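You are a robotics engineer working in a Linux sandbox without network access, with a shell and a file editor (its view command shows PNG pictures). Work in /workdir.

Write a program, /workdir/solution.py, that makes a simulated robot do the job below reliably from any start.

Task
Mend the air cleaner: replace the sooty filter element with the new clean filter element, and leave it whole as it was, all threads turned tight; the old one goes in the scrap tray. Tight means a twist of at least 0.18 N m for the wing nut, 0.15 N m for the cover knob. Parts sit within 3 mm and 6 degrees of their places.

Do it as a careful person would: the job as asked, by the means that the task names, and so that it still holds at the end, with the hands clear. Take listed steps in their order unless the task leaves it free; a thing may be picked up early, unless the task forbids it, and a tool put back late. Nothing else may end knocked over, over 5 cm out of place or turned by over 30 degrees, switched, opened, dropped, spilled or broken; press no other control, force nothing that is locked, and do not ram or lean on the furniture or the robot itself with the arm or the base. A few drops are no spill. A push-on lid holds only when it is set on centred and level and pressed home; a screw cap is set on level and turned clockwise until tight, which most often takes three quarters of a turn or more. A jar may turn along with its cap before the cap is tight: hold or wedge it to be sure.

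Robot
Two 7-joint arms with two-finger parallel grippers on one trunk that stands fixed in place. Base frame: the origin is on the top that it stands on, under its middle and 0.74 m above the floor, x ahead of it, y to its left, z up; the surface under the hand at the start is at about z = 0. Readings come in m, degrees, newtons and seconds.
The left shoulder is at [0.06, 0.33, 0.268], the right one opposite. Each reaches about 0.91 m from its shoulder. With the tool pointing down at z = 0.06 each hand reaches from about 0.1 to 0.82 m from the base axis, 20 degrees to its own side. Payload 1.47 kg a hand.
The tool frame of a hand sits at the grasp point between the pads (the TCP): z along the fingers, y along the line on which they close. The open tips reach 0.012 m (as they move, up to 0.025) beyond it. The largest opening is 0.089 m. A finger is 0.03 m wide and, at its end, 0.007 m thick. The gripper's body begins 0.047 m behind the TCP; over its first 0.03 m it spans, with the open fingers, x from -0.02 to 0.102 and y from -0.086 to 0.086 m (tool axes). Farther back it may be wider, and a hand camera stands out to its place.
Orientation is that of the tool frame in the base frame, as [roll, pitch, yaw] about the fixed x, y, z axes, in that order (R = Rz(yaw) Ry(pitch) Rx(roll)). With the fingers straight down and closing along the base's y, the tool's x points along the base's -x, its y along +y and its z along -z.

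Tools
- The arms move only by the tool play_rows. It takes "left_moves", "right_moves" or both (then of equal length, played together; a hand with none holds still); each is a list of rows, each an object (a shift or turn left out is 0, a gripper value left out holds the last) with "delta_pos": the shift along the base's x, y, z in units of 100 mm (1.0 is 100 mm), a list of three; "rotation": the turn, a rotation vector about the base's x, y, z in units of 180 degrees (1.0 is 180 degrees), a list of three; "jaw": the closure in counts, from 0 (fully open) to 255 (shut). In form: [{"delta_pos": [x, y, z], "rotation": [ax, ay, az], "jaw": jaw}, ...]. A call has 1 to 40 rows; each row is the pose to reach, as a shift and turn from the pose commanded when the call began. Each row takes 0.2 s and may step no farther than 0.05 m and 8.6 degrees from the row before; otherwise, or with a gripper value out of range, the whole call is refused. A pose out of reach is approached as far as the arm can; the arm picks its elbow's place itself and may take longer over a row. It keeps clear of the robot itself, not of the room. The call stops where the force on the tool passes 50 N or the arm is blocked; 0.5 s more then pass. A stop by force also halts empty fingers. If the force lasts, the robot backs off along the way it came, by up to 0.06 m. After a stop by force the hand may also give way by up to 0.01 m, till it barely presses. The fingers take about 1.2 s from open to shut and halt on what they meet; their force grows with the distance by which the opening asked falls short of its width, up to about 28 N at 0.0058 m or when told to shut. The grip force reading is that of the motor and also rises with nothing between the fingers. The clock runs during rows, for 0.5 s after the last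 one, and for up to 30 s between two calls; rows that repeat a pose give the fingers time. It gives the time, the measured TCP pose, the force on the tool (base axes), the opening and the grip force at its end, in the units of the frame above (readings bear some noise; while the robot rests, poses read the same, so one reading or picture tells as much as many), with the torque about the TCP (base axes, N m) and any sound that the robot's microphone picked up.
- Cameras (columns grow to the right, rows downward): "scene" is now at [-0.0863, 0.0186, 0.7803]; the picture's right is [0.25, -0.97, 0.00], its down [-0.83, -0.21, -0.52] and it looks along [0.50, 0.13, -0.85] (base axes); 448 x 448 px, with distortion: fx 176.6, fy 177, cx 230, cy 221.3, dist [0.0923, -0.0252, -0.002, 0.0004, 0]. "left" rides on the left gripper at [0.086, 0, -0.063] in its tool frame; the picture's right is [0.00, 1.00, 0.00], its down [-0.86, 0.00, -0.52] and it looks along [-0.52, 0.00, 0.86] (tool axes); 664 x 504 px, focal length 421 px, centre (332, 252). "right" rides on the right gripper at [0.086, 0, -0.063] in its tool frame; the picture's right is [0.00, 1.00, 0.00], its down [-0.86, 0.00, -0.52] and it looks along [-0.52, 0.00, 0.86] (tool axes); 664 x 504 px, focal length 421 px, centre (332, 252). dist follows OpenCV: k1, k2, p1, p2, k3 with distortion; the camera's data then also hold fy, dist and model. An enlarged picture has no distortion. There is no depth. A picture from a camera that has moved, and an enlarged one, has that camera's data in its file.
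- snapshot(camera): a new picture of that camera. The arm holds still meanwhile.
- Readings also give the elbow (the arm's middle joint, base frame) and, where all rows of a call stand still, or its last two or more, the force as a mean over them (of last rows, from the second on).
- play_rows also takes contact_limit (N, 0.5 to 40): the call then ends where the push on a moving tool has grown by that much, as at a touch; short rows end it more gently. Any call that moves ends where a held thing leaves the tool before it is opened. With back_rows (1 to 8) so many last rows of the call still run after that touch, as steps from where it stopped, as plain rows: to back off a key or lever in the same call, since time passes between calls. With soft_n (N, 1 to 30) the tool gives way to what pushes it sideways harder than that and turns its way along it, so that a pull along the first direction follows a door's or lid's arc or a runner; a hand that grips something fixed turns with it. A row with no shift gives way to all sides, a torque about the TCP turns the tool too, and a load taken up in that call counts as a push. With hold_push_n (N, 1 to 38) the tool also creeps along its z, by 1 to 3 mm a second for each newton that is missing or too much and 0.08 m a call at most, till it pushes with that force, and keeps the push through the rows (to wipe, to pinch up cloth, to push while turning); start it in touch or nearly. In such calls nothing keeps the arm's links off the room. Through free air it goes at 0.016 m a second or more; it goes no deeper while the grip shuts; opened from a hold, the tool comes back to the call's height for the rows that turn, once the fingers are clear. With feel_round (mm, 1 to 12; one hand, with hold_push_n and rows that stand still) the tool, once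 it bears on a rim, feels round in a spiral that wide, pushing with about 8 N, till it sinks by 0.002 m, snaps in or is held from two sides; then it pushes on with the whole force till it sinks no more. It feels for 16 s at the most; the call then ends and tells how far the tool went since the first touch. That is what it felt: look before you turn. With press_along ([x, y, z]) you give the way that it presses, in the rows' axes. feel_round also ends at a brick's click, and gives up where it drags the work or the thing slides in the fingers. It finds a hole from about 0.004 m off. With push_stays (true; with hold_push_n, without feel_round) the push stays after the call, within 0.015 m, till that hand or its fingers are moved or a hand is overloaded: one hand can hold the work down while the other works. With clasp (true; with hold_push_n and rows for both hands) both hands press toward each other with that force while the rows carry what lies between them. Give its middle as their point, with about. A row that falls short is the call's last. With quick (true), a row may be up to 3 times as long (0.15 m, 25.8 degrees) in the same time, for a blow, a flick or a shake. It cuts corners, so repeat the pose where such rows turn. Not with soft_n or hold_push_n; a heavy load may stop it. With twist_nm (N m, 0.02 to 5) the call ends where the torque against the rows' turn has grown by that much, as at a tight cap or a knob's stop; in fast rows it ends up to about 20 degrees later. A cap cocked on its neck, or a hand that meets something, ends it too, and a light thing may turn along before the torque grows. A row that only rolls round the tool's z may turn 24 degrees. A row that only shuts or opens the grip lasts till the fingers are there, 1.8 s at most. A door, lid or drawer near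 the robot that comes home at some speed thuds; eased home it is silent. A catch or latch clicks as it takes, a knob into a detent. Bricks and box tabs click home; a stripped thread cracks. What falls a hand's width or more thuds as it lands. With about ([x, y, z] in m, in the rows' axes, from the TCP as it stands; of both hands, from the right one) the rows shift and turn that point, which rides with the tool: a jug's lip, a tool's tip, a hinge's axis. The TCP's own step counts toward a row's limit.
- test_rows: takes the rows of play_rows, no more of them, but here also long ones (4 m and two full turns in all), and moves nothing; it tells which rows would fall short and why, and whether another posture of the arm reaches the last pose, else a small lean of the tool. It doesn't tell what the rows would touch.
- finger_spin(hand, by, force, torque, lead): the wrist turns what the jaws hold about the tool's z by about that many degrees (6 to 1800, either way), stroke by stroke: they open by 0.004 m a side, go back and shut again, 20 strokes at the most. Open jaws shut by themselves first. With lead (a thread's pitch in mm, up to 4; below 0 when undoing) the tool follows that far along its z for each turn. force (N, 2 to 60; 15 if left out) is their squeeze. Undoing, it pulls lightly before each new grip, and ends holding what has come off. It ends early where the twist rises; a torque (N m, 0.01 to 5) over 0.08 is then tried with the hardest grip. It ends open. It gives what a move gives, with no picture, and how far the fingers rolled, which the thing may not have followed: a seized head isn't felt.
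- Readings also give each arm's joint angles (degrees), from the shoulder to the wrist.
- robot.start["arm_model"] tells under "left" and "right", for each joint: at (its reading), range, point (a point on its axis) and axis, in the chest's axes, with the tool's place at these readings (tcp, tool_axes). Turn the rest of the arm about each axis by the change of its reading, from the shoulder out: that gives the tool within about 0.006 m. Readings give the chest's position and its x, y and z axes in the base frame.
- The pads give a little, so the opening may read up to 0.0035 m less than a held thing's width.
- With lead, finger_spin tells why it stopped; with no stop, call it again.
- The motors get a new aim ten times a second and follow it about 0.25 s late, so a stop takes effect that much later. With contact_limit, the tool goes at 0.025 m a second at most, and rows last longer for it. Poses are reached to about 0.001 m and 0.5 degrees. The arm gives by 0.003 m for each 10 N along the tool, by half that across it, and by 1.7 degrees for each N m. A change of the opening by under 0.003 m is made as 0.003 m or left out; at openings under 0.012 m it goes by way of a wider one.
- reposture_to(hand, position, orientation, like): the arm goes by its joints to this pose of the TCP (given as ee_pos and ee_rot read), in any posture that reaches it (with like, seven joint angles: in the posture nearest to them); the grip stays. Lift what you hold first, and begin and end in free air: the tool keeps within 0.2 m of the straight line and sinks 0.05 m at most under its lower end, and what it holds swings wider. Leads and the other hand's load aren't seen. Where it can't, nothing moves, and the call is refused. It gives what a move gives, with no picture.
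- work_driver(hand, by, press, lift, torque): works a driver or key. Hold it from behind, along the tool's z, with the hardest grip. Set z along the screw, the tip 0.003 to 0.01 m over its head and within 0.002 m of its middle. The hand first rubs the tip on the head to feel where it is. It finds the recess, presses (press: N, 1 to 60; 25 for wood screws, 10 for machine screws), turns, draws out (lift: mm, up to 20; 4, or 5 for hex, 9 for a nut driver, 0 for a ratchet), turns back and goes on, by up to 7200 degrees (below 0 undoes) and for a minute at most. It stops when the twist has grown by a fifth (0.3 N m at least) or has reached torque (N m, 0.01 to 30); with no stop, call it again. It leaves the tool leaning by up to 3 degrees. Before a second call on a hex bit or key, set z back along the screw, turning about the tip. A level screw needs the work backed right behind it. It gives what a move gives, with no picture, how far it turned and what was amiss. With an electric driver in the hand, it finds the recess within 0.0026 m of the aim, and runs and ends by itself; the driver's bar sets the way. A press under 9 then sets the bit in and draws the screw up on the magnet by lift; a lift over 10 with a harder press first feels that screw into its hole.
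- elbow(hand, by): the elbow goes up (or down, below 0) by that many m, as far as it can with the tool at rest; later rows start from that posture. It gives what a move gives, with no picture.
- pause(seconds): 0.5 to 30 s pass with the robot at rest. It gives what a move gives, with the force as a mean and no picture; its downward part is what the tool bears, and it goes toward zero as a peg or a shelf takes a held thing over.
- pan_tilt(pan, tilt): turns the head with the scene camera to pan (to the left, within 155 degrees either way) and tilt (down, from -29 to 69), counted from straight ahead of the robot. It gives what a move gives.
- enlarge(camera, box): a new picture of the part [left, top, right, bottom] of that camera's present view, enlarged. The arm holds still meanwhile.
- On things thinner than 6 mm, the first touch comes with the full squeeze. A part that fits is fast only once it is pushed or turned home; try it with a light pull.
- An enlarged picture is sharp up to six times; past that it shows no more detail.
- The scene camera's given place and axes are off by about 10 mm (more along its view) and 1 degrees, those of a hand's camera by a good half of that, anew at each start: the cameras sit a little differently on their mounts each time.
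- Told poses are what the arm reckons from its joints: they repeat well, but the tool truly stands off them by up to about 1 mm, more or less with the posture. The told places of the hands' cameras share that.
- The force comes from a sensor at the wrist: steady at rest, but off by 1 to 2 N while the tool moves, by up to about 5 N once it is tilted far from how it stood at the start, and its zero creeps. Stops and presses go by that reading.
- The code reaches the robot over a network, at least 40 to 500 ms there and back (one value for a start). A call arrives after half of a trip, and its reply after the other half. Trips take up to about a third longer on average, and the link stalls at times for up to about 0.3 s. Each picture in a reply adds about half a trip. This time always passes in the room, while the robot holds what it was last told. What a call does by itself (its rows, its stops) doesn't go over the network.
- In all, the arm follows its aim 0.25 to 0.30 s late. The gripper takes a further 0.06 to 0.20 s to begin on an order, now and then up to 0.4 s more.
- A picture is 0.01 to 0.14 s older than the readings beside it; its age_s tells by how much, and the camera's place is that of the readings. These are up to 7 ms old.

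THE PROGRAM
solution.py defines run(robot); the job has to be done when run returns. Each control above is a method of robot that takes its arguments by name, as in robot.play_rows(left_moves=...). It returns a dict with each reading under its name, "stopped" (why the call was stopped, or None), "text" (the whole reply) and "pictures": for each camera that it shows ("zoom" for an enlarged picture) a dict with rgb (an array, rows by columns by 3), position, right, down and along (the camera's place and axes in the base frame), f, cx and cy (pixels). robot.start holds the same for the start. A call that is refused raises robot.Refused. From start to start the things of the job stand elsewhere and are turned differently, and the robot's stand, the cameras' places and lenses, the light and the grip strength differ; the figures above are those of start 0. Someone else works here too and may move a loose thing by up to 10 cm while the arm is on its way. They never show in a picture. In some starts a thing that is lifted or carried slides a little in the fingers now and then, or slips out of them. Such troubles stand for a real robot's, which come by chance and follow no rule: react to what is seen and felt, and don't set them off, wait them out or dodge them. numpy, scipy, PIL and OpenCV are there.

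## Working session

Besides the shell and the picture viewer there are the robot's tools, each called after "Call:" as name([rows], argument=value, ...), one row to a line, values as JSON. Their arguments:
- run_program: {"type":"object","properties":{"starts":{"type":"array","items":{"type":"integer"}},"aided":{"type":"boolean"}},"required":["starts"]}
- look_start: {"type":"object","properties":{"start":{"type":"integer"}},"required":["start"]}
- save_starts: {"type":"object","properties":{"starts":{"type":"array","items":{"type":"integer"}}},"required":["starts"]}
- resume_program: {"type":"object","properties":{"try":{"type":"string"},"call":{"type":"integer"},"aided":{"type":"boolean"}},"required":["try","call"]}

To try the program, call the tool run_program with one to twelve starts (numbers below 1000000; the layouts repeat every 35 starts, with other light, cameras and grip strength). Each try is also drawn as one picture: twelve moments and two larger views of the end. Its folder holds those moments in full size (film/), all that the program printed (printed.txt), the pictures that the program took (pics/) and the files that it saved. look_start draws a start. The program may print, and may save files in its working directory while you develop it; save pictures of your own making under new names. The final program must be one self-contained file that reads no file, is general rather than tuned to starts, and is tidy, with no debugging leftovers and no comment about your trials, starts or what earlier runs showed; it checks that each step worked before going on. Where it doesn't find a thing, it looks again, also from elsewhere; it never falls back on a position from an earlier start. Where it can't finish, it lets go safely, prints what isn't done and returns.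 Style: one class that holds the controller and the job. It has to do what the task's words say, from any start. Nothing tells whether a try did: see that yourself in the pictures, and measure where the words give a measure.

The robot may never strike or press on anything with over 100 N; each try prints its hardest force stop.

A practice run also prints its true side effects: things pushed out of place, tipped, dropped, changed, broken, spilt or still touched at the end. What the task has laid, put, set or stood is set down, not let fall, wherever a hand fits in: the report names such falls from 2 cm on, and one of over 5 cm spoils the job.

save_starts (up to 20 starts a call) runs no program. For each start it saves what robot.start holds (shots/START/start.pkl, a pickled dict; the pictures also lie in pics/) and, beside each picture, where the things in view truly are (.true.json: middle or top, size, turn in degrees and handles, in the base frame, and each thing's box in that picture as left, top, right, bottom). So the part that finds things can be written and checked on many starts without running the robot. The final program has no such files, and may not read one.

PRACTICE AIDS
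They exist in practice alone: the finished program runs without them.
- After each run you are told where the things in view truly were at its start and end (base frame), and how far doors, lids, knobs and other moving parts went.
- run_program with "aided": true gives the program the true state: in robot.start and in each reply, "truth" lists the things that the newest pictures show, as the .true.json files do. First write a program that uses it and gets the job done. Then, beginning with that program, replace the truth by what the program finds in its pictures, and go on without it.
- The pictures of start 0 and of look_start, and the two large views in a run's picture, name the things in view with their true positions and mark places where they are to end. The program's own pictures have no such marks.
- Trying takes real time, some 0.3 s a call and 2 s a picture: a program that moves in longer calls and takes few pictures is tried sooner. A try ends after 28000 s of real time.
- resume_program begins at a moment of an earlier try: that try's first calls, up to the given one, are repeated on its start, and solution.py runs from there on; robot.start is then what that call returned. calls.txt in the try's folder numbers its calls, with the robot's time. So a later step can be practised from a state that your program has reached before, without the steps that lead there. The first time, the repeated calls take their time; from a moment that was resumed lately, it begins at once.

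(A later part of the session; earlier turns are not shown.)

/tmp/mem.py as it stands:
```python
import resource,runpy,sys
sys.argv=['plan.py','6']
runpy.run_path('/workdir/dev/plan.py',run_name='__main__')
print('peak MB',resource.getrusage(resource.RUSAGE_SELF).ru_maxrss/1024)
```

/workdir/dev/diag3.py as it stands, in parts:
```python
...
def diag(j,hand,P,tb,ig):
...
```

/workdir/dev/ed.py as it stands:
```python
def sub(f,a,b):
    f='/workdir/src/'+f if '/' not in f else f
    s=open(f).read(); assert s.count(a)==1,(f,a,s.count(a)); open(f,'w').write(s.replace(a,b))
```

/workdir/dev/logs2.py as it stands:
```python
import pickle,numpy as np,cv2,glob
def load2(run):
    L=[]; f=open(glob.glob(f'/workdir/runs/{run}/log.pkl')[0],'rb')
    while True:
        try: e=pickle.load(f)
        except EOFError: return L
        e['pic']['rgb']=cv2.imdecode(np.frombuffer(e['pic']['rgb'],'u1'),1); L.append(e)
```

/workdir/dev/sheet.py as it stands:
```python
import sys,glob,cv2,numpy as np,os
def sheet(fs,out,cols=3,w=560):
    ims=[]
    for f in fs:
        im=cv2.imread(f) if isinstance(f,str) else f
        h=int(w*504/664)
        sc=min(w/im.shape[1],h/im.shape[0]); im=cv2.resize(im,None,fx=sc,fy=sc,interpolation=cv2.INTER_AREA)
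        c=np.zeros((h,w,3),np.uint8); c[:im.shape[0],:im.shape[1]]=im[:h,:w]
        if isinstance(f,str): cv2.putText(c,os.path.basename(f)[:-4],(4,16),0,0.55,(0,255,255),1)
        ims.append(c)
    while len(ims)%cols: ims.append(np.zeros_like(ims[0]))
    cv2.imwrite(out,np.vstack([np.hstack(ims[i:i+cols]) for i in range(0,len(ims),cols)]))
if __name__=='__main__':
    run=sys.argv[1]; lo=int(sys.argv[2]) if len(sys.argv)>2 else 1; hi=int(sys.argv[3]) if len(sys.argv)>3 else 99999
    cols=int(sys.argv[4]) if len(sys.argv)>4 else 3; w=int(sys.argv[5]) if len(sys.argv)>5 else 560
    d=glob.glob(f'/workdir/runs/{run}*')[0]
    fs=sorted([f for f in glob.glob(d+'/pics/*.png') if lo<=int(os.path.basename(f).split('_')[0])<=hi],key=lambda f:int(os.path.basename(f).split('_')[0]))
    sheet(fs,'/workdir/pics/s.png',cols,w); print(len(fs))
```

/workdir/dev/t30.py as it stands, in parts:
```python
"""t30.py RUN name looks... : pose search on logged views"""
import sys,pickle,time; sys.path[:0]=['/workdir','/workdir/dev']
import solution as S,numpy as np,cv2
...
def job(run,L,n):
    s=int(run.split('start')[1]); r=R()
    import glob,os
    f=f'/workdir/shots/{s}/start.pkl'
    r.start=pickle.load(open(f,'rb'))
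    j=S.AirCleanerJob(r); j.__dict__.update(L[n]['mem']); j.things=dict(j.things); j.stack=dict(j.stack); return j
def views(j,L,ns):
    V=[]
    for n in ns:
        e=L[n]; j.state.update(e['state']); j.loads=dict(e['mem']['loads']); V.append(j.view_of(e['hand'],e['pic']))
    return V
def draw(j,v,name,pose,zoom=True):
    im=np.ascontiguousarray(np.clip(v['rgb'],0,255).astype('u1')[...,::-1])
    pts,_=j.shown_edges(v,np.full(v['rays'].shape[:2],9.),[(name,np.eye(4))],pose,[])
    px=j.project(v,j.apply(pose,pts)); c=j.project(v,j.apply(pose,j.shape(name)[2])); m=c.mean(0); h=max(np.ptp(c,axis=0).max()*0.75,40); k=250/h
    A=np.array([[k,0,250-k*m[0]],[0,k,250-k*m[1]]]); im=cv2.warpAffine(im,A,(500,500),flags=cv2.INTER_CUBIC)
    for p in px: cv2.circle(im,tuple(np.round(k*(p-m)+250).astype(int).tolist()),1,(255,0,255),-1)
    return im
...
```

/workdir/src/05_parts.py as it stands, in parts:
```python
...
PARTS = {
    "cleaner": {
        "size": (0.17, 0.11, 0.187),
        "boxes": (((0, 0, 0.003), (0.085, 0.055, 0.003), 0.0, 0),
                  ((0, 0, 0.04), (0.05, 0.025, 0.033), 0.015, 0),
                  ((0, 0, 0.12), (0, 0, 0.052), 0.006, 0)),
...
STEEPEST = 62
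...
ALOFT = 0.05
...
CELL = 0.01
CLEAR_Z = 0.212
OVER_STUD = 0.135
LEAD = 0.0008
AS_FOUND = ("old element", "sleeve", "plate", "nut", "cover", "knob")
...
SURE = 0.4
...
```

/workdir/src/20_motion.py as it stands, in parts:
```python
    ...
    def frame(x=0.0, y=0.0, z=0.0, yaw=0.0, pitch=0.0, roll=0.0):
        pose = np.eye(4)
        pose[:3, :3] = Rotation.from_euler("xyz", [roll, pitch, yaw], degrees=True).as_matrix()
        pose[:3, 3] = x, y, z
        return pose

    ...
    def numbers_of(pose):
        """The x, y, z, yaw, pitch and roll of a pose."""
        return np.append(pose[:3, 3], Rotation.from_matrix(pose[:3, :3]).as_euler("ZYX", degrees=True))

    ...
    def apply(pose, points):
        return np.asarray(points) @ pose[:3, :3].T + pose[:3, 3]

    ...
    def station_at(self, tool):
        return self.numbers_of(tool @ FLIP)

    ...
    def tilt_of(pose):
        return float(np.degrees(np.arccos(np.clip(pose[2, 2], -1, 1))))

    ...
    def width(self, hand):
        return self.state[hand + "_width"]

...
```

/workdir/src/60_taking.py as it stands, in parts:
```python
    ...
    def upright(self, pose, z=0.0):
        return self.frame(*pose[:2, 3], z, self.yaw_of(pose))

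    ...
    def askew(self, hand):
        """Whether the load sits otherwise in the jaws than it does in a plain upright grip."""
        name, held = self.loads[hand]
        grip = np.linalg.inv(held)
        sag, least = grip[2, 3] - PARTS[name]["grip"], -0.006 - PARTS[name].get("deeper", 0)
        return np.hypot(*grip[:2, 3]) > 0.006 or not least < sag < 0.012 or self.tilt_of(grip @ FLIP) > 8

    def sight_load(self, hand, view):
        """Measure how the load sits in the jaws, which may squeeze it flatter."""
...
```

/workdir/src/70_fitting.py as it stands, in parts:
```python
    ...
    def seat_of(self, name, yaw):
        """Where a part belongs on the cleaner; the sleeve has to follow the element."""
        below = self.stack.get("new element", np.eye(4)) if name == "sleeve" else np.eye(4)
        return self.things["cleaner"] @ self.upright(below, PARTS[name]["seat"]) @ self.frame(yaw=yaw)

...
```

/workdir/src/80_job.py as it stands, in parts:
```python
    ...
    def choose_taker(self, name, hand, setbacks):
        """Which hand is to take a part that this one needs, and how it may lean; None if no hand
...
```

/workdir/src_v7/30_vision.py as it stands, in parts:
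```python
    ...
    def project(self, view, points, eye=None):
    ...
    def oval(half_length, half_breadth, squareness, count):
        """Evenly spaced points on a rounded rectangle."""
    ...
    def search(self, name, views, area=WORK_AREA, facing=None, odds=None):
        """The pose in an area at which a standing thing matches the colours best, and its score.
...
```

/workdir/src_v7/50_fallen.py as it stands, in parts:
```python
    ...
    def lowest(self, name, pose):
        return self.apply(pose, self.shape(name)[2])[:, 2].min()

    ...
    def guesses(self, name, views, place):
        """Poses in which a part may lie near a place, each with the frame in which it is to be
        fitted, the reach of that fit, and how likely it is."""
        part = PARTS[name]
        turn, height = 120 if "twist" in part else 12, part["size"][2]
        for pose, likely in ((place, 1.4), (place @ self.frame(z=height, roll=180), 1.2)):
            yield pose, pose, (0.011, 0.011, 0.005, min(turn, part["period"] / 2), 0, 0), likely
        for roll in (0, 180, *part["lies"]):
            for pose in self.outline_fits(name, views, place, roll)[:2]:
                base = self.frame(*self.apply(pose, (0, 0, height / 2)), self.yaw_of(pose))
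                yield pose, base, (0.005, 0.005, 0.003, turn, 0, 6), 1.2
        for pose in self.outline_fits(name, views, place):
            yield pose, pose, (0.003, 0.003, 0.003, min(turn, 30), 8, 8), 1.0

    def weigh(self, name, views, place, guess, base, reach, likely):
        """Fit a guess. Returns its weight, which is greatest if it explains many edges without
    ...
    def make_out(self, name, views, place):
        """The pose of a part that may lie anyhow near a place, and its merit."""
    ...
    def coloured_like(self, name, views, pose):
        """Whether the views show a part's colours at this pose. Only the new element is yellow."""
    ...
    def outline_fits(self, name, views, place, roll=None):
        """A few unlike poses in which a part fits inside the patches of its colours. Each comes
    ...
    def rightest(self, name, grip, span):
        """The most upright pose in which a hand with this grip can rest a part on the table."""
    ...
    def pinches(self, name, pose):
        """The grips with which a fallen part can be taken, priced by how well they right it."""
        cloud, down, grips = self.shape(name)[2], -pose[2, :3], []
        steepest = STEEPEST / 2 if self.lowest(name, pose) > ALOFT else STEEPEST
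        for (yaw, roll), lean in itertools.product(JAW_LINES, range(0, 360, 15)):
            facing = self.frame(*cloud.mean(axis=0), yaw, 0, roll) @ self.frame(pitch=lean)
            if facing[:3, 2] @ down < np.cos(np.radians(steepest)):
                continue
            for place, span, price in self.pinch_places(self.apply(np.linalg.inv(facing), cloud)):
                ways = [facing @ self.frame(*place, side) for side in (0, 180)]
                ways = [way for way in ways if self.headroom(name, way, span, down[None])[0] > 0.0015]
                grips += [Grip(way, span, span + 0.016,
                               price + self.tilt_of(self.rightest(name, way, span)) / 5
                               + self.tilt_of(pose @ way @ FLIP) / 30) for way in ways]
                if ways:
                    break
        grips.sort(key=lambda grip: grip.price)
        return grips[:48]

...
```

View /workdir/pics/s.png

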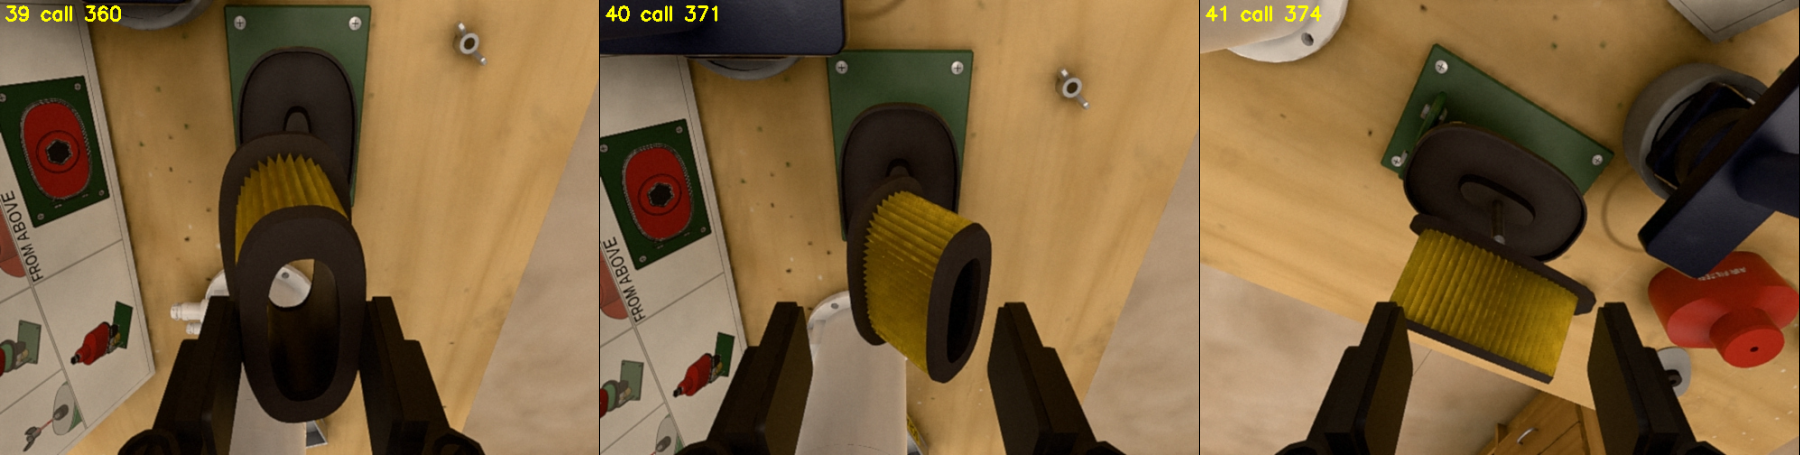

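```bash
cd /workdir; cat > /tmp/e2.py <<'E'
import sys; sys.path.insert(0,'/workdir/dev')
from ed import sub
sub('50_fallen.py','''        for pose in self.outline_fits(name, views, place):
            yield pose, pose, (0.003, 0.003, 0.003, min(turn, 30), 8, 8), 1.0
''','''        on_stud = [self.upright(place, STUD_TOP - height / 2)] if place[2, 3] > ALOFT else []
        for start in (place, *on_stud):
            for pose in self.outline_fits(name, views, start):
                yield pose, pose, (0.003, 0.003, 0.003, min(turn, 30), 8, 8), 1.0
''')
sub('05_parts.py','''CLEAR_Z = 0.212
OVER_STUD = 0.135
''','''STUD_TOP = 0.175
CLEAR_Z = 0.212
OVER_STUD = 0.135
''')
E
python3 /tmp/e2.py; dev/build.sh; mkdir -p shots/152; cp shots/12/start.pkl shots/152/; cat > /tmp/t50.py <<'E'
import sys; sys.path[:0]=['/workdir','/workdir/dev']
from t30 import *
run='038_start152'; name='new element'; ns=[40,41]; L=load2(run); j=job(run,L,41); V=views(j,L,ns)
place=j.seat_of(name,0); m=j.measure
def ml(*a):
    t0=time.time(); p,q=m(*a); print('   tilt %3.0f'%j.tilt_of(a[2]),'->',j.apply(p,(0,0,0.024)).round(3),'tilt %3.0f merit %.2f col %s'%(j.tilt_of(p),q,j.coloured_like(name,V,p))); return p,q
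j.measure=ml
pose,merit=j.make_out(name,V,place); print(j.numbers_of(pose),merit)
j.things[name]=pose
G=j.pinches(name,pose); print(len(G))
for g in G[:24:3]: print(j.station_at(pose@g.pose).round(3),'span %.4f price %.1f after %.0f'%(g.span,g.price,j.tilt_of(j.rightest(name,g.pose,g.span))))
from collections import Counter
print(j.choose_taker(name,'right',Counter()))
sheet([draw(j,v,name,pose) for v in V],'/workdir/pics/s.png',len(V),500)
E
python3 /tmp/t50.py
```

```text
   tilt   0 -> [ 0.087 -0.114  0.097] tilt   0 merit 0.32 col True
   tilt 180 -> [ 0.099 -0.132  0.106] tilt 180 merit 0.25 col True
   tilt   0 -> [ 0.112 -0.142  0.129] tilt   0 merit 0.23 col True
   tilt   0 -> [ 0.119 -0.127  0.13 ] tilt   2 merit 0.21 col True
   tilt   0 -> [ 0.096 -0.134  0.123] tilt   1 merit 0.23 col True
   tilt   0 -> [ 0.093 -0.124  0.122] tilt   1 merit 0.20 col True
   tilt 116 -> [ 0.106 -0.115  0.154] tilt 117 merit 0.21 col True
   tilt  71 -> [ 0.112 -0.124  0.139] tilt  63 merit 0.25 col True
   tilt 116 -> [ 0.118 -0.14   0.139] tilt 111 merit 0.25 col True
   tilt  94 -> [ 0.108 -0.124  0.121] tilt 101 merit 0.24 col True
   tilt  94 -> [ 0.093 -0.125  0.124] tilt  99 merit 0.36 col True
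   tilt  82 -> [ 0.12  -0.119  0.15 ] tilt  85 merit 0.30 col True
   tilt  62 -> [ 0.111 -0.121  0.158] tilt  56 merit 0.27 col True
   tilt  83 -> [ 0.102 -0.134  0.151] tilt  74 merit 0.27 col True
   tilt 104 -> [ 0.109 -0.118  0.144] tilt 114 merit 0.29 col True
   tilt  99 -> [ 0.104 -0.107  0.147] tilt 103 merit 0.25 col True
   tilt   0 -> [ 0.086 -0.123  0.1  ] tilt  16 merit 0.28 col True
   tilt   0 -> [ 0.086 -0.123  0.1  ] tilt  16 merit 0.28 col True
[ 0.0872 -0.114   0.0726 86.0968  0.      0.    ] 0.320695102685624
22
[  0.087  -0.114   0.117 -93.903   0.      0.   ] span 0.0404 price 0.2 after 0
[  0.087  -0.119   0.115  86.097 -15.      0.   ] span 0.0404 price 0.5 after 0
[  0.087  -0.123   0.113 -93.903  30.      0.   ] span 0.0404 price 1.0 after 0
[ 0.088 -0.105  0.113 86.097 30.     0.   ] span 0.0404 price 1.0 after 0
[ 0.078 -0.141  0.117 56.097  0.    -0.   ] span 0.0466 price 5.5 after 0
[  0.095  -0.146   0.132 116.097 -15.      0.   ] span 0.0466 price 6.4 after 0
[ 0.099 -0.083  0.132 56.097 15.     0.   ] span 0.0466 price 6.4 after 0
[   0.075   -0.145    0.132 -123.903   15.       0.   ] span 0.0466 price 6.4 after 0
('right', (0,))
```

View /workdir/pics/s.png

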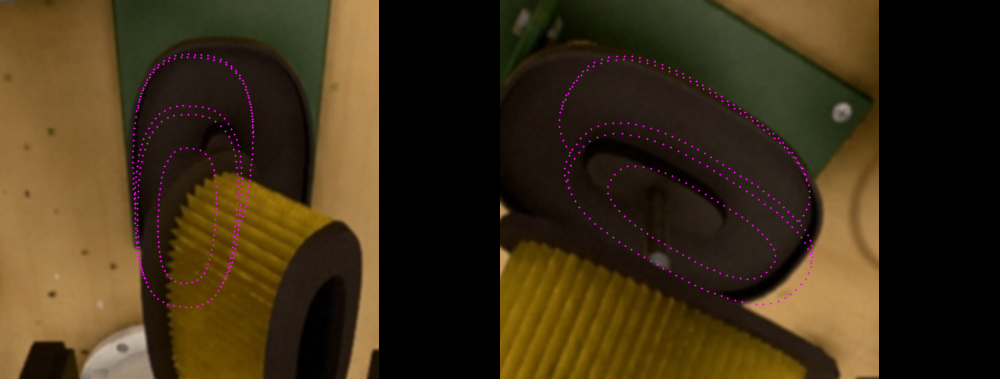

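```bash
cd /workdir; sed -n 413,436p runs/038_start152/out.txt | cut -c1-300
```

```text
[349 1010 1781]    look 38 right [   0.2398   -0.5293    0.1363 -135.4       0.3      -0.3   ]
[349 1010 1783] measure new element shift [-0.5 -0.  -0.6 -0.1  0.   0. ] merit 0.80 err [-0.4  0.4 -0.6  0.4]  1.7s
[349 1010 1783] LINE UP right new element (array([   0.241,   -0.53 ,    0.056, -135.598,    0.   ,    0.   ]), 'span 0.0400 price 0.0 after 0')
[350 1013 1785]    play r 1  [   0.2415   -0.53      0.1364 -135.4   ] w 0.0583 0.0 F [-0.4 -0.1 -0.5] Tz -0.02 q [-65 -36  19 163  13  52  77] 
[351 1014 1787]    play r 1  [   0.2406   -0.53      0.1009 -135.9   ] w 0.0583 0.0 F [-0.5 -0.1 -0.6] Tz -0.02 q [-65 -30  20 166  14  43  78] 
[352 1017 1790]    play r 9 {'contact_limit': 6} [   0.2411   -0.5301    0.0554 -135.8   ] w 0.0583 0.0 F [-0.2 -0.4 -0.5] Tz -0.02 q [-66 -19  22 169  14  30  78] 
[353 1020 1792]    play r 1  [   0.2411   -0.5302    0.0556 -135.8   ] w 0.04 26.2 F [-0.2 -0.6 -0.4] Tz -0.02 q [-66 -19  22 169  14  30  78] 
[354 1022 1797]    play r 8  [   0.2409   -0.5299    0.1358 -135.8   ] w 0.04 26.5 F [-0.3 -0.3 -1.2] Tz -0.03 q [-66 -36  20 163  14  52  77] 
[354 1022 1797] TAKE right new element True
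[355 1022 1804]    test every row is in reach
[356 1027 1808]    play r 4  [   0.2544   -0.5266    0.2906 -118.2   ] w 0.04 26.2 F [-0.5 -0.3 -0.8] Tz -0.02 q [-63 -42  13 141   9  80  64] 
[357 1034 1821]    play r 28  [ 0.1191 -0.0111  0.2674 98.2   ] w 0.0389 26.7 F [-0.5 -0.4 -1.2] Tz -0.02 q [ 20 -47  45 136  31  82 -49] 
[358 1036 1824]    play r 3  [ 0.1013 -0.1204  0.268  89.9   ] w 0.0389 26.6 F [-0.2 -0.1 -1. ] Tz -0.03 q [ 27 -69  30 150  28  95 -48] 
[358 1036 1824] approach right 2 -> 1 26.8s
[360 1038 1828]    look 39 right [ 0.1013 -0.1204  0.268  89.9    -0.4    -0.    ]
[360 1038 1834] measure new element shift [ -0.2  -1.3 -12.4   0.1   1.6  -0. ] merit 0.47 err [ 3.6 -1.2  2.6 -1. ] tilt 8 6.4s
[360 1038 1834] FIT new element False
[361 1038 1851]    test every row is in reach
[364 1054 1856] SLIPPED in play_rows
[365 1056 1858]    play r 1  [ 0.1013 -0.1205  0.2712 89.9   ] w 0.056 0.0 F [-0.3 -0.5 -0.5] Tz -0.02 q [ 27 -68  30 150  28  95 -48] 
[366 1058 1860]    play r 5  [ 0.1014 -0.1208  0.3314 89.9   ] w 0.056 0.1 F [-0.4 -0.2 -0.6] Tz -0.03 q [ 26 -64  26 139  24 101 -47] 
[367 1059 1862]    play r 1  [ 0.1013 -0.1205  0.3313 89.9   ] w 0.056 0.0 F [-0.4 -0.1 -0.8] Tz -0.03 q [ 26 -64  26 139  24 101 -47] 
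[367 1059 1862] FIND new element
[368 1062 1866]    play r 2  [ 0.1006 -0.0896  0.3309 89.9   ] w 0.056 0.0 F [-0.1 -0.5 -0.7] Tz -0.03 q [ 24 -59  31 136  26  99 -45] 
```

```bash
cd /workdir; cat > /tmp/e3.py <<'E'
import sys; sys.path.insert(0,'/workdir/dev')
from ed import sub
sub('60_taking.py','''        name, held = self.loads[hand]
        squeeze = np.diag([1, self.width(hand) / self.spans[hand] if "soft" in PARTS[name] else 1, 1, 1])
        best = SURE
        for play in sorted({3, PARTS[name].get("play", 3)}):
''','''        name, best = self.loads[hand][0], SURE
        squeeze = np.diag([1, self.width(hand) / self.spans[hand] if "soft" in PARTS[name] else 1, 1, 1])
        for play in (3, PARTS[name].get("play", 3)):
            held = self.loads[hand][1]
''')
E
python3 /tmp/e3.py; dev/build.sh; cat > /tmp/t51.py <<'E'
import sys; sys.path[:0]=['/workdir','/workdir/dev']
from t30 import *
run='038_start152'; name='new element'; L=load2(run); j=job(run,L,39); v=views(j,L,[39])[0]
m=j.measure
def ml(*a):
    p,q=m(*a); print('merit',q); return p,q
j.measure=ml
print([t for t in L[39]['truth'] if 'clean filter' in t['name']])
j.sight_load('right',v); p=v['tool']@j.loads['right'][1]; print(j.numbers_of(p),j.apply(p,(0,0,0.024)),j.askew('right'))
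sheet([draw(j,v,name,p)],'/workdir/pics/s.png',1,500)
E
python3 /tmp/t51.py
```

```text
[{'name': 'clean filter element', 'centre': [0.099, -0.12, 0.224], 'size': [0.1, 0.052, 0.048], 'yaw': -89.0, 'tilt': 8, 'foot_top_z': [0.197, 0.252]}]
merit 0.46360153256704983
merit 0.45038167938931295
[  0.1026  -0.1218   0.1995 -89.8627  -1.3032   0.0017] [ 0.1026 -0.1213  0.2235] True
```

View /workdir/pics/s.png

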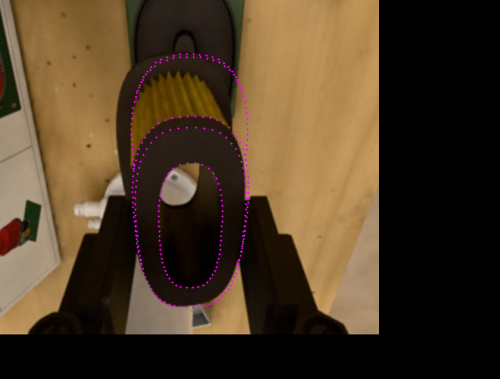

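```bash
cd /workdir; cat > /tmp/t52.py <<'E'
import sys; sys.path[:0]=['/workdir','/workdir/dev']
from t30 import *
run='038_start152'; name='new element'; ns=[40,41]; L=load2(run); j=job(run,L,41); V=views(j,L,ns)
place=j.seat_of(name,0); start=j.upright(place,0.15)
for mode in (0,1,2):
  for v in V:
    v.pop(name,None)
    own=(v['colours']['dark']>0.5).astype('u1'); own=cv2.morphologyEx(own,cv2.MORPH_CLOSE,np.ones((9,9),'u1'))
    if mode:
        # blot out the cleaner's own top
        ring=j.apply(j.things['cleaner'],np.vstack([np.insert(j.oval(0.066,0.042,2.7,40),2,z,axis=1) for z in (0.06,0.085)]))
        m=np.zeros_like(own); cv2.fillConvexPoly(m,cv2.convexHull(j.project(v,ring).astype('i4')),1)
        y=cv2.dilate((v['colours']['yellow']>0.5).astype('u1'),np.ones((31,31),'u1'))
        own&=(1-m)|(y if mode==2 else 0)
    gaps=cv2.distanceTransform(1-own,cv2.DIST_L2,5); v[name]=np.dstack([gaps,*np.gradient(gaps)[::-1]])
  for rep in range(2):
    P=j.outline_fits(name,V,start)
    for v in V: v['keep']=v.pop(name)
    for p in P:
        w,q,pp=j.weigh(name,V,place,p,p,(0.003,0.003,0.003,12,8,8),1.0)
        print(mode,j.apply(p,(0,0,0.024)).round(3),'tilt %.0f ->'%j.tilt_of(p),j.apply(pp,(0,0,0.024)).round(3),'tilt %.0f merit %.2f w %.0f'%(j.tilt_of(pp),q,w))
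    for v in V: v[name]=v['keep']
E
python3 /tmp/t52.py
```

```text
0 [ 0.105 -0.117  0.153] tilt 112 -> [ 0.106 -0.113  0.154] tilt 109 merit 0.27 w 7
0 [ 0.106 -0.118  0.159] tilt 95 -> [ 0.104 -0.117  0.162] tilt 93 merit 0.24 w 6
0 [ 0.107 -0.112  0.151] tilt 59 -> [ 0.108 -0.106  0.151] tilt 64 merit 0.21 w 5
0 [ 0.115 -0.108  0.138] tilt 76 -> [ 0.121 -0.109  0.136] tilt 87 merit 0.26 w 8
0 [ 0.109 -0.12   0.154] tilt 74 -> [ 0.106 -0.122  0.155] tilt 73 merit 0.24 w 8
0 [ 0.106 -0.131  0.145] tilt 87 -> [ 0.106 -0.136  0.147] tilt 93 merit 0.20 w 3
0 [ 0.108 -0.121  0.165] tilt 57 -> [ 0.108 -0.125  0.169] tilt 59 merit 0.21 w 5
0 [ 0.106 -0.113  0.144] tilt 104 -> [ 0.103 -0.112  0.151] tilt 95 merit 0.24 w 6
0 [ 0.112 -0.124  0.143] tilt 88 -> [ 0.115 -0.127  0.149] tilt 82 merit 0.19 w 4
0 [ 0.106 -0.124  0.144] tilt 99 -> [ 0.108 -0.119  0.146] tilt 97 merit 0.29 w 12
1 [ 0.12  -0.13   0.169] tilt 70 -> [ 0.121 -0.13   0.171] tilt 72 merit 0.22 w 4
1 [ 0.115 -0.136  0.169] tilt 120 -> [ 0.112 -0.132  0.166] tilt 117 merit 0.28 w 10
1 [ 0.125 -0.138  0.157] tilt 94 -> [ 0.121 -0.137  0.158] tilt 94 merit 0.36 w 21
1 [ 0.132 -0.138  0.173] tilt 147 -> [ 0.1   -0.12   0.102] tilt 0 merit 0.00 w 0
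1 [ 0.115 -0.132  0.17 ] tilt 59 -> [ 0.111 -0.131  0.168] tilt 59 merit 0.16 w 2
1 [ 0.118 -0.138  0.161] tilt 117 -> [ 0.121 -0.138  0.156] tilt 123 merit 0.23 w 6
1 [ 0.116 -0.134  0.171] tilt 91 -> [ 0.112 -0.135  0.173] tilt 85 merit 0.21 w 4
1 [ 0.133 -0.147  0.152] tilt 52 -> [ 0.132 -0.151  0.155] tilt 47 merit 0.21 w 3
1 [ 0.123 -0.129  0.164] tilt 79 -> [ 0.128 -0.13   0.168] tilt 69 merit 0.20 w 4
1 [ 0.132 -0.146  0.173] tilt 126 -> [ 0.137 -0.144  0.175] tilt 120 merit 0.16 w 1
2 [ 0.114 -0.122  0.149] tilt 82 -> [ 0.113 -0.124  0.157] tilt 72 merit 0.26 w 10
2 [ 0.118 -0.119  0.154] tilt 119 -> [ 0.116 -0.118  0.154] tilt 115 merit 0.29 w 12
2 [ 0.116 -0.109  0.154] tilt 62 -> [ 0.116 -0.11   0.155] tilt 62 merit 0.24 w 7
2 [ 0.111 -0.118  0.16 ] tilt 125 -> [ 0.112 -0.122  0.163] tilt 124 merit 0.31 w 12
2 [ 0.115 -0.12   0.166] tilt 28 -> [ 0.115 -0.119  0.168] tilt 22 merit 0.24 w 8
2 [ 0.113 -0.118  0.16 ] tilt 116 -> [ 0.116 -0.117  0.158] tilt 114 merit 0.29 w 12
2 [ 0.111 -0.114  0.165] tilt 54 -> [ 0.112 -0.119  0.161] tilt 64 merit 0.23 w 6
2 [ 0.114 -0.116  0.164] tilt 153 -> [ 0.112 -0.119  0.159] tilt 156 merit 0.24 w 5
2 [ 0.109 -0.121  0.171] tilt 47 -> [ 0.112 -0.12   0.171] tilt 45 merit 0.73 w 185
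2 [ 0.112 -0.118  0.162] tilt 121 -> [ 0.112 -0.123  0.164] tilt 122 merit 0.31 w 13
```

```bash
cd /workdir; cat > /tmp/e4.py <<'E'
import sys; sys.path.insert(0,'/workdir/dev')
from ed import sub
sub('50_fallen.py','''        on_stud = [self.upright(place, STUD_TOP - height / 2)] if place[2, 3] > ALOFT else []
        for start in (place, *on_stud):
            for pose in self.outline_fits(name, views, start):
                yield pose, pose, (0.003, 0.003, 0.003, min(turn, 30), 8, 8), 1.0
''','''        for pose in self.outline_fits(name, views, place):
            yield pose, pose, (0.003, 0.003, 0.003, min(turn, 30), 8, 8), 1.0
        if place[2, 3] > ALOFT and "twist" not in part:
            for heading, tilt in itertools.product(range(0, 360, 90), (15, 40)):
                hooked = self.upright(place, STUD_TOP) @ self.frame(yaw=heading, pitch=tilt)
                yield (hooked @ self.frame(z=-height / 2, yaw=-heading), hooked,
                       (0.015, 0.01, 0.012, 6, 13, 0), 1.0)
''')
E
python3 /tmp/e4.py; dev/build.sh; time python3 /tmp/t50.py
```

```text
   tilt   0 -> [ 0.087 -0.114  0.097] tilt   0 merit 0.32 col True
   tilt 180 -> [ 0.099 -0.132  0.106] tilt 180 merit 0.25 col True
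   tilt   0 -> [ 0.112 -0.142  0.129] tilt   0 merit 0.23 col True
   tilt   0 -> [ 0.119 -0.127  0.13 ] tilt   2 merit 0.21 col True
   tilt   0 -> [ 0.096 -0.134  0.123] tilt   1 merit 0.23 col True
   tilt   0 -> [ 0.093 -0.124  0.122] tilt   1 merit 0.20 col True
   tilt 116 -> [ 0.106 -0.115  0.154] tilt 117 merit 0.21 col True
   tilt  71 -> [ 0.112 -0.124  0.139] tilt  63 merit 0.25 col True
   tilt 116 -> [ 0.118 -0.14   0.139] tilt 111 merit 0.25 col True
   tilt  94 -> [ 0.108 -0.124  0.121] tilt 101 merit 0.24 col True
   tilt  94 -> [ 0.093 -0.125  0.124] tilt  99 merit 0.36 col True
   tilt  15 -> [ 0.101 -0.101  0.201] tilt   3 merit 0.21 col False
   tilt  40 -> [ 0.1   -0.108  0.183] tilt  36 merit 0.20 col True
   tilt  15 -> [ 0.095 -0.114  0.2  ] tilt  31 merit 0.26 col False
   tilt  40 -> [ 0.093 -0.124  0.192] tilt  42 merit 0.21 col False
   tilt  15 -> [ 0.101 -0.108  0.201] tilt   7 merit 0.24 col False
   tilt  40 -> [ 0.101 -0.118  0.19 ] tilt  25 merit 0.24 col False
   tilt  15 -> [ 0.127 -0.113  0.195] tilt  31 merit 0.28 col False
   tilt  40 -> [ 0.129 -0.12   0.187] tilt  45 merit 0.65 col False
   tilt  45 -> [ 0.112 -0.12   0.171] tilt  45 merit 0.73 col True
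   tilt  45 -> [ 0.112 -0.12   0.171] tilt  45 merit 0.72 col True
[ 0.0945 -0.1201  0.1542 90.865  -1.593  45.3285] 0.7261410788381742
0
None
real	2m8.739s
user	3m34.325s
sys	0m11.361s
```

```bash
cd /workdir; cat > /tmp/e5.py <<'E'
import sys; sys.path.insert(0,'/workdir/dev')
from ed import sub
sub('50_fallen.py','''STEEPEST / 2 if self.lowest(name, pose) > ALOFT else STEEPEST''','''STEEPEST / 2 if ALOFT < self.lowest(name, pose) < 0.12 else STEEPEST''')
E
python3 /tmp/e5.py; dev/build.sh; cat > /tmp/t53.py <<'E'
import sys; sys.path[:0]=['/workdir','/workdir/dev']
from t30 import *
import resource
run='038_start152'; name='new element'; ns=[40,41]; L=load2(run); j=job(run,L,41); V=views(j,L,ns)
pose=j.frame(0.0945,-0.1201,0.1542,90.865,-1.593,45.3285); print(j.lowest(name,pose))
j.things[name]=pose
G=j.pinches(name,pose); print(len(G))
for g in G[:24:2]: print(j.station_at(pose@g.pose).round(3),'span %.4f price %.1f after %.0f'%(g.span,g.price,j.tilt_of(j.rightest(name,g.pose,g.span))))
from collections import Counter
print(j.choose_taker(name,'right',Counter()))
print('peak MB',resource.getrusage(resource.RUSAGE_SELF).ru_maxrss/1024)
E
python3 /tmp/t53.py; cd dev; OMP_NUM_THREADS=1 timeout 500 python3 /tmp/mem.py | tail -5
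```

```text
0.13538997151963386
40
[  0.124  -0.116   0.184 -78.397  -8.919 -46.019] span 0.0404 price 1.6 after 0
[  0.125  -0.125   0.184 -99.983  12.049 -46.626] span 0.0404 price 1.6 after 0
[  0.126  -0.12    0.186 -89.135   1.593 -45.328] span 0.0404 price 1.7 after 0
[  0.123  -0.111   0.183 -67.03  -19.106 -48.791] span 0.0404 price 1.7 after 0
[   0.123   -0.129    0.182 -111.694   22.053  -50.084] span 0.0404 price 1.8 after 0
[  0.122  -0.109   0.182 -54.228 -28.508 -53.994] span 0.0404 price 2.2 after 0
[  0.125  -0.133   0.184  54.9   -31.104  56.123] span 0.0404 price 2.6 after 0
[  0.12   -0.093   0.192 -66.805  22.303 -40.571] span 0.0466 price 7.0 after 0
[ 0.121 -0.149  0.19  68.991 19.351 41.854] span 0.0466 price 7.0 after 0
[  0.13   -0.09    0.204 -56.942  10.643 -37.754] span 0.0466 price 7.2 after 0
[ 0.13  -0.152  0.202 58.949  7.943 39.467] span 0.0466 price 7.3 after 0
[ 0.143 -0.089  0.19  80.508 30.13  46.709] span 0.0466 price 7.7 after 0
('right', (0,))
peak MB 259.796875
6 cpu 67 t 448 rep 23 halved 9 carried 10.0 exposed 0.00 cal l [(0, 0.32), (-150, 0.4), (150, 0.32)] (gap 7) cal l [(150, 0.24), (-30, 0.24)] l:kno l:cov (gap 12) l:nut l:pla l:sle l:old l:new l:sle (gap 12) l:pla l:nut l:cov l:kno
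peak MB 153.28125
```

```bash
cd /workdir; cat dev/mockall.sh; cp /tmp/mockall/a.txt /tmp/mock_a_old.txt; cp /tmp/mockall/b.txt /tmp/mock_b_old.txt; dev/mockall.sh > /dev/null 2>&1
```

```text
#!/bin/bash
cd /workdir; rm -rf /tmp/mockall; mkdir /tmp/mockall; cat src/[0-8]*.py > /tmp/mockall/solution.py; cp dev/plan.py /tmp/mockall/; cd /tmp/mockall
sed -i "s#sys.path\[:0\]=\['/workdir','/workdir/dev'\]#sys.path[:0]=['/tmp/mockall','/workdir/dev']#" plan.py
(OMP_NUM_THREADS=1 nohup python3 plan.py $(seq 0 2 34) > a.txt 2>&1 &) ; (OMP_NUM_THREADS=1 nohup python3 plan.py $(seq 1 2 33) > b.txt 2>&1 &)
```

```bash
cd /workdir; for f in runs/03[3-8]_start*/out.txt; do python3 - $f <<'E'
import sys,re
f=sys.argv[1]; L=open(f).read().split('\n'); out=[]; want=False
for l in L:
    if 'SLIPPED' in l or 'DROPPED' in l: want=True
    m=re.search(r'MADE OUT ([a-z ]+) \[.*merit ([\d.]+) (?:TRUE (\[.*\]) yaw \S+ tilt (\d+)|None)',l)
    if m and m[4] and (want or int(m[4])>12) and float(m[2])>0.4:
        out.append(('\n      ' if want else ' -> ')+'%s %s'%(m[1],m[4])+(' z%s'%m[3].split(',')[2][:-1] if want else '')); want=False
if out: print(f[5:-8],L[-2][:60],''.join(out).replace('\n      ',' | '))
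E
done
```

```text
033_start15 [472 991 1349]    repo r 0  [  0.3397  -0.6399   0.4605 -24.  -> plate 163
034_start1 [1068 2091 2675]    repo l 0  [ 0.3399  0.6399  0.4601 25.1   | knob 180 z 0.009 | sleeve 90 z 0.028 | plate 0 z 0.007 | cover 91 z 0.036 | cover 0 z 0.045 -> knob 180 | knob 0 z 0.009
034_start12 DONE  | cover 6 z 0.132 | plate 0 z 0.133 | plate 0 z 0.133 | sleeve 0 z 0.103 | old element 5 z 0.027 | old element 0 z 0.024 | new element 0 z 0.024 | sleeve 90 z 0.028 | nut 96 z 0.007 -> nut 96 -> nut 96 | nut 0 z 0.01
034_start14 Not finished: the old element could not be taken. Not put in  | cover 2 z 0.047 | plate 0 z 0.133 | old element 99 z 0.027 -> old element 99 -> old element 99 | old element 99 z 0.023 | old element 99 z 0.023 -> old element 99 -> old element 99
034_start18 [725 1462 2150]    repo l 0  [ 0.3396  0.6403  0.4602 25.1    | nut 0 z 0.153 | new element 0 z 0.024 | old element 0 z 0.102
034_start2 DONE  | cover 0 z 0.123 | plate 0 z 0.007 | old element 23 z 0.045 | nut 0 z 0.01
034_start22 [789 1647 2232]    repo l 0  [ 0.3404  0.6396  0.4604 60.1    | knob 180 z 0.009 | cover 3 z 0.128 | sleeve 0 z 0.103 | knob 180 z 0.009 | knob 50 z 0.012 -> knob 50
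034_start25 [937 2150 2906]    repo l 0  [ 0.3395  0.6395  0.4603 59.9    | sleeve 0 z 0.103 | new element 0 z 0.024 | nut 0 z 0.01 | cover 91 z 0.036
034_start26 [595 1048 1574]    play r 2  [  0.3394  -0.6409   0.4608 -25  | sleeve 0 z 0.021 | plate 180 z 0.007
034_start33 DONE  | nut 0 z 0.01 | new element 0 z 0.024 | plate 0 z 0.007 | cover 0 z 0.045 | knob 0 z 0.009
034_start34 [401 842 1269]    repo r 0  [  0.3393  -0.6404   0.46   -25.  | plate 0 z 0.007 | plate 0 z 0.007
034_start8 DONE  | old element 0 z 0.028 | new element 0 z 0.024 | nut 0 z 0.01 | knob 0 z 0.009
034_start9 [640 1189 1914]    repo r 0  [  0.3395  -0.6399   0.4606 -59  | knob 0 z 0.009 | cover 0 z 0.123 | nut 0 z 0.01
035_start114 [588 1321 2240]    play r 2  [  0.0458   0.1285   0.3704 -44  | cover 91 z 0.036 -> cover 91 -> cover 91 | nut 0 z 0.153
035_start118 DONE  | cover 5 z 0.132
035_start119 DONE  | sleeve 0 z 0.021
035_start120 DONE  | sleeve 77 z 0.033
035_start130 DONE  | plate 0 z 0.007 | nut 0 z 0.01
038_start154 [592 1802 2830]    repo l 0  [ 0.3397  0.6408  0.4597 25.1    | sleeve 0 z -0.719
038_start155 [527 1748 2817]    repo r 0  [  0.3399  -0.6397   0.46   -25  | plate 0 z 0.007 | sleeve 0 z 0.021
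038_start161 DONE  | sleeve 90 z 0.028 | sleeve 0 z 0.021
038_start163 DONE  | sleeve 0 z 0.103
```

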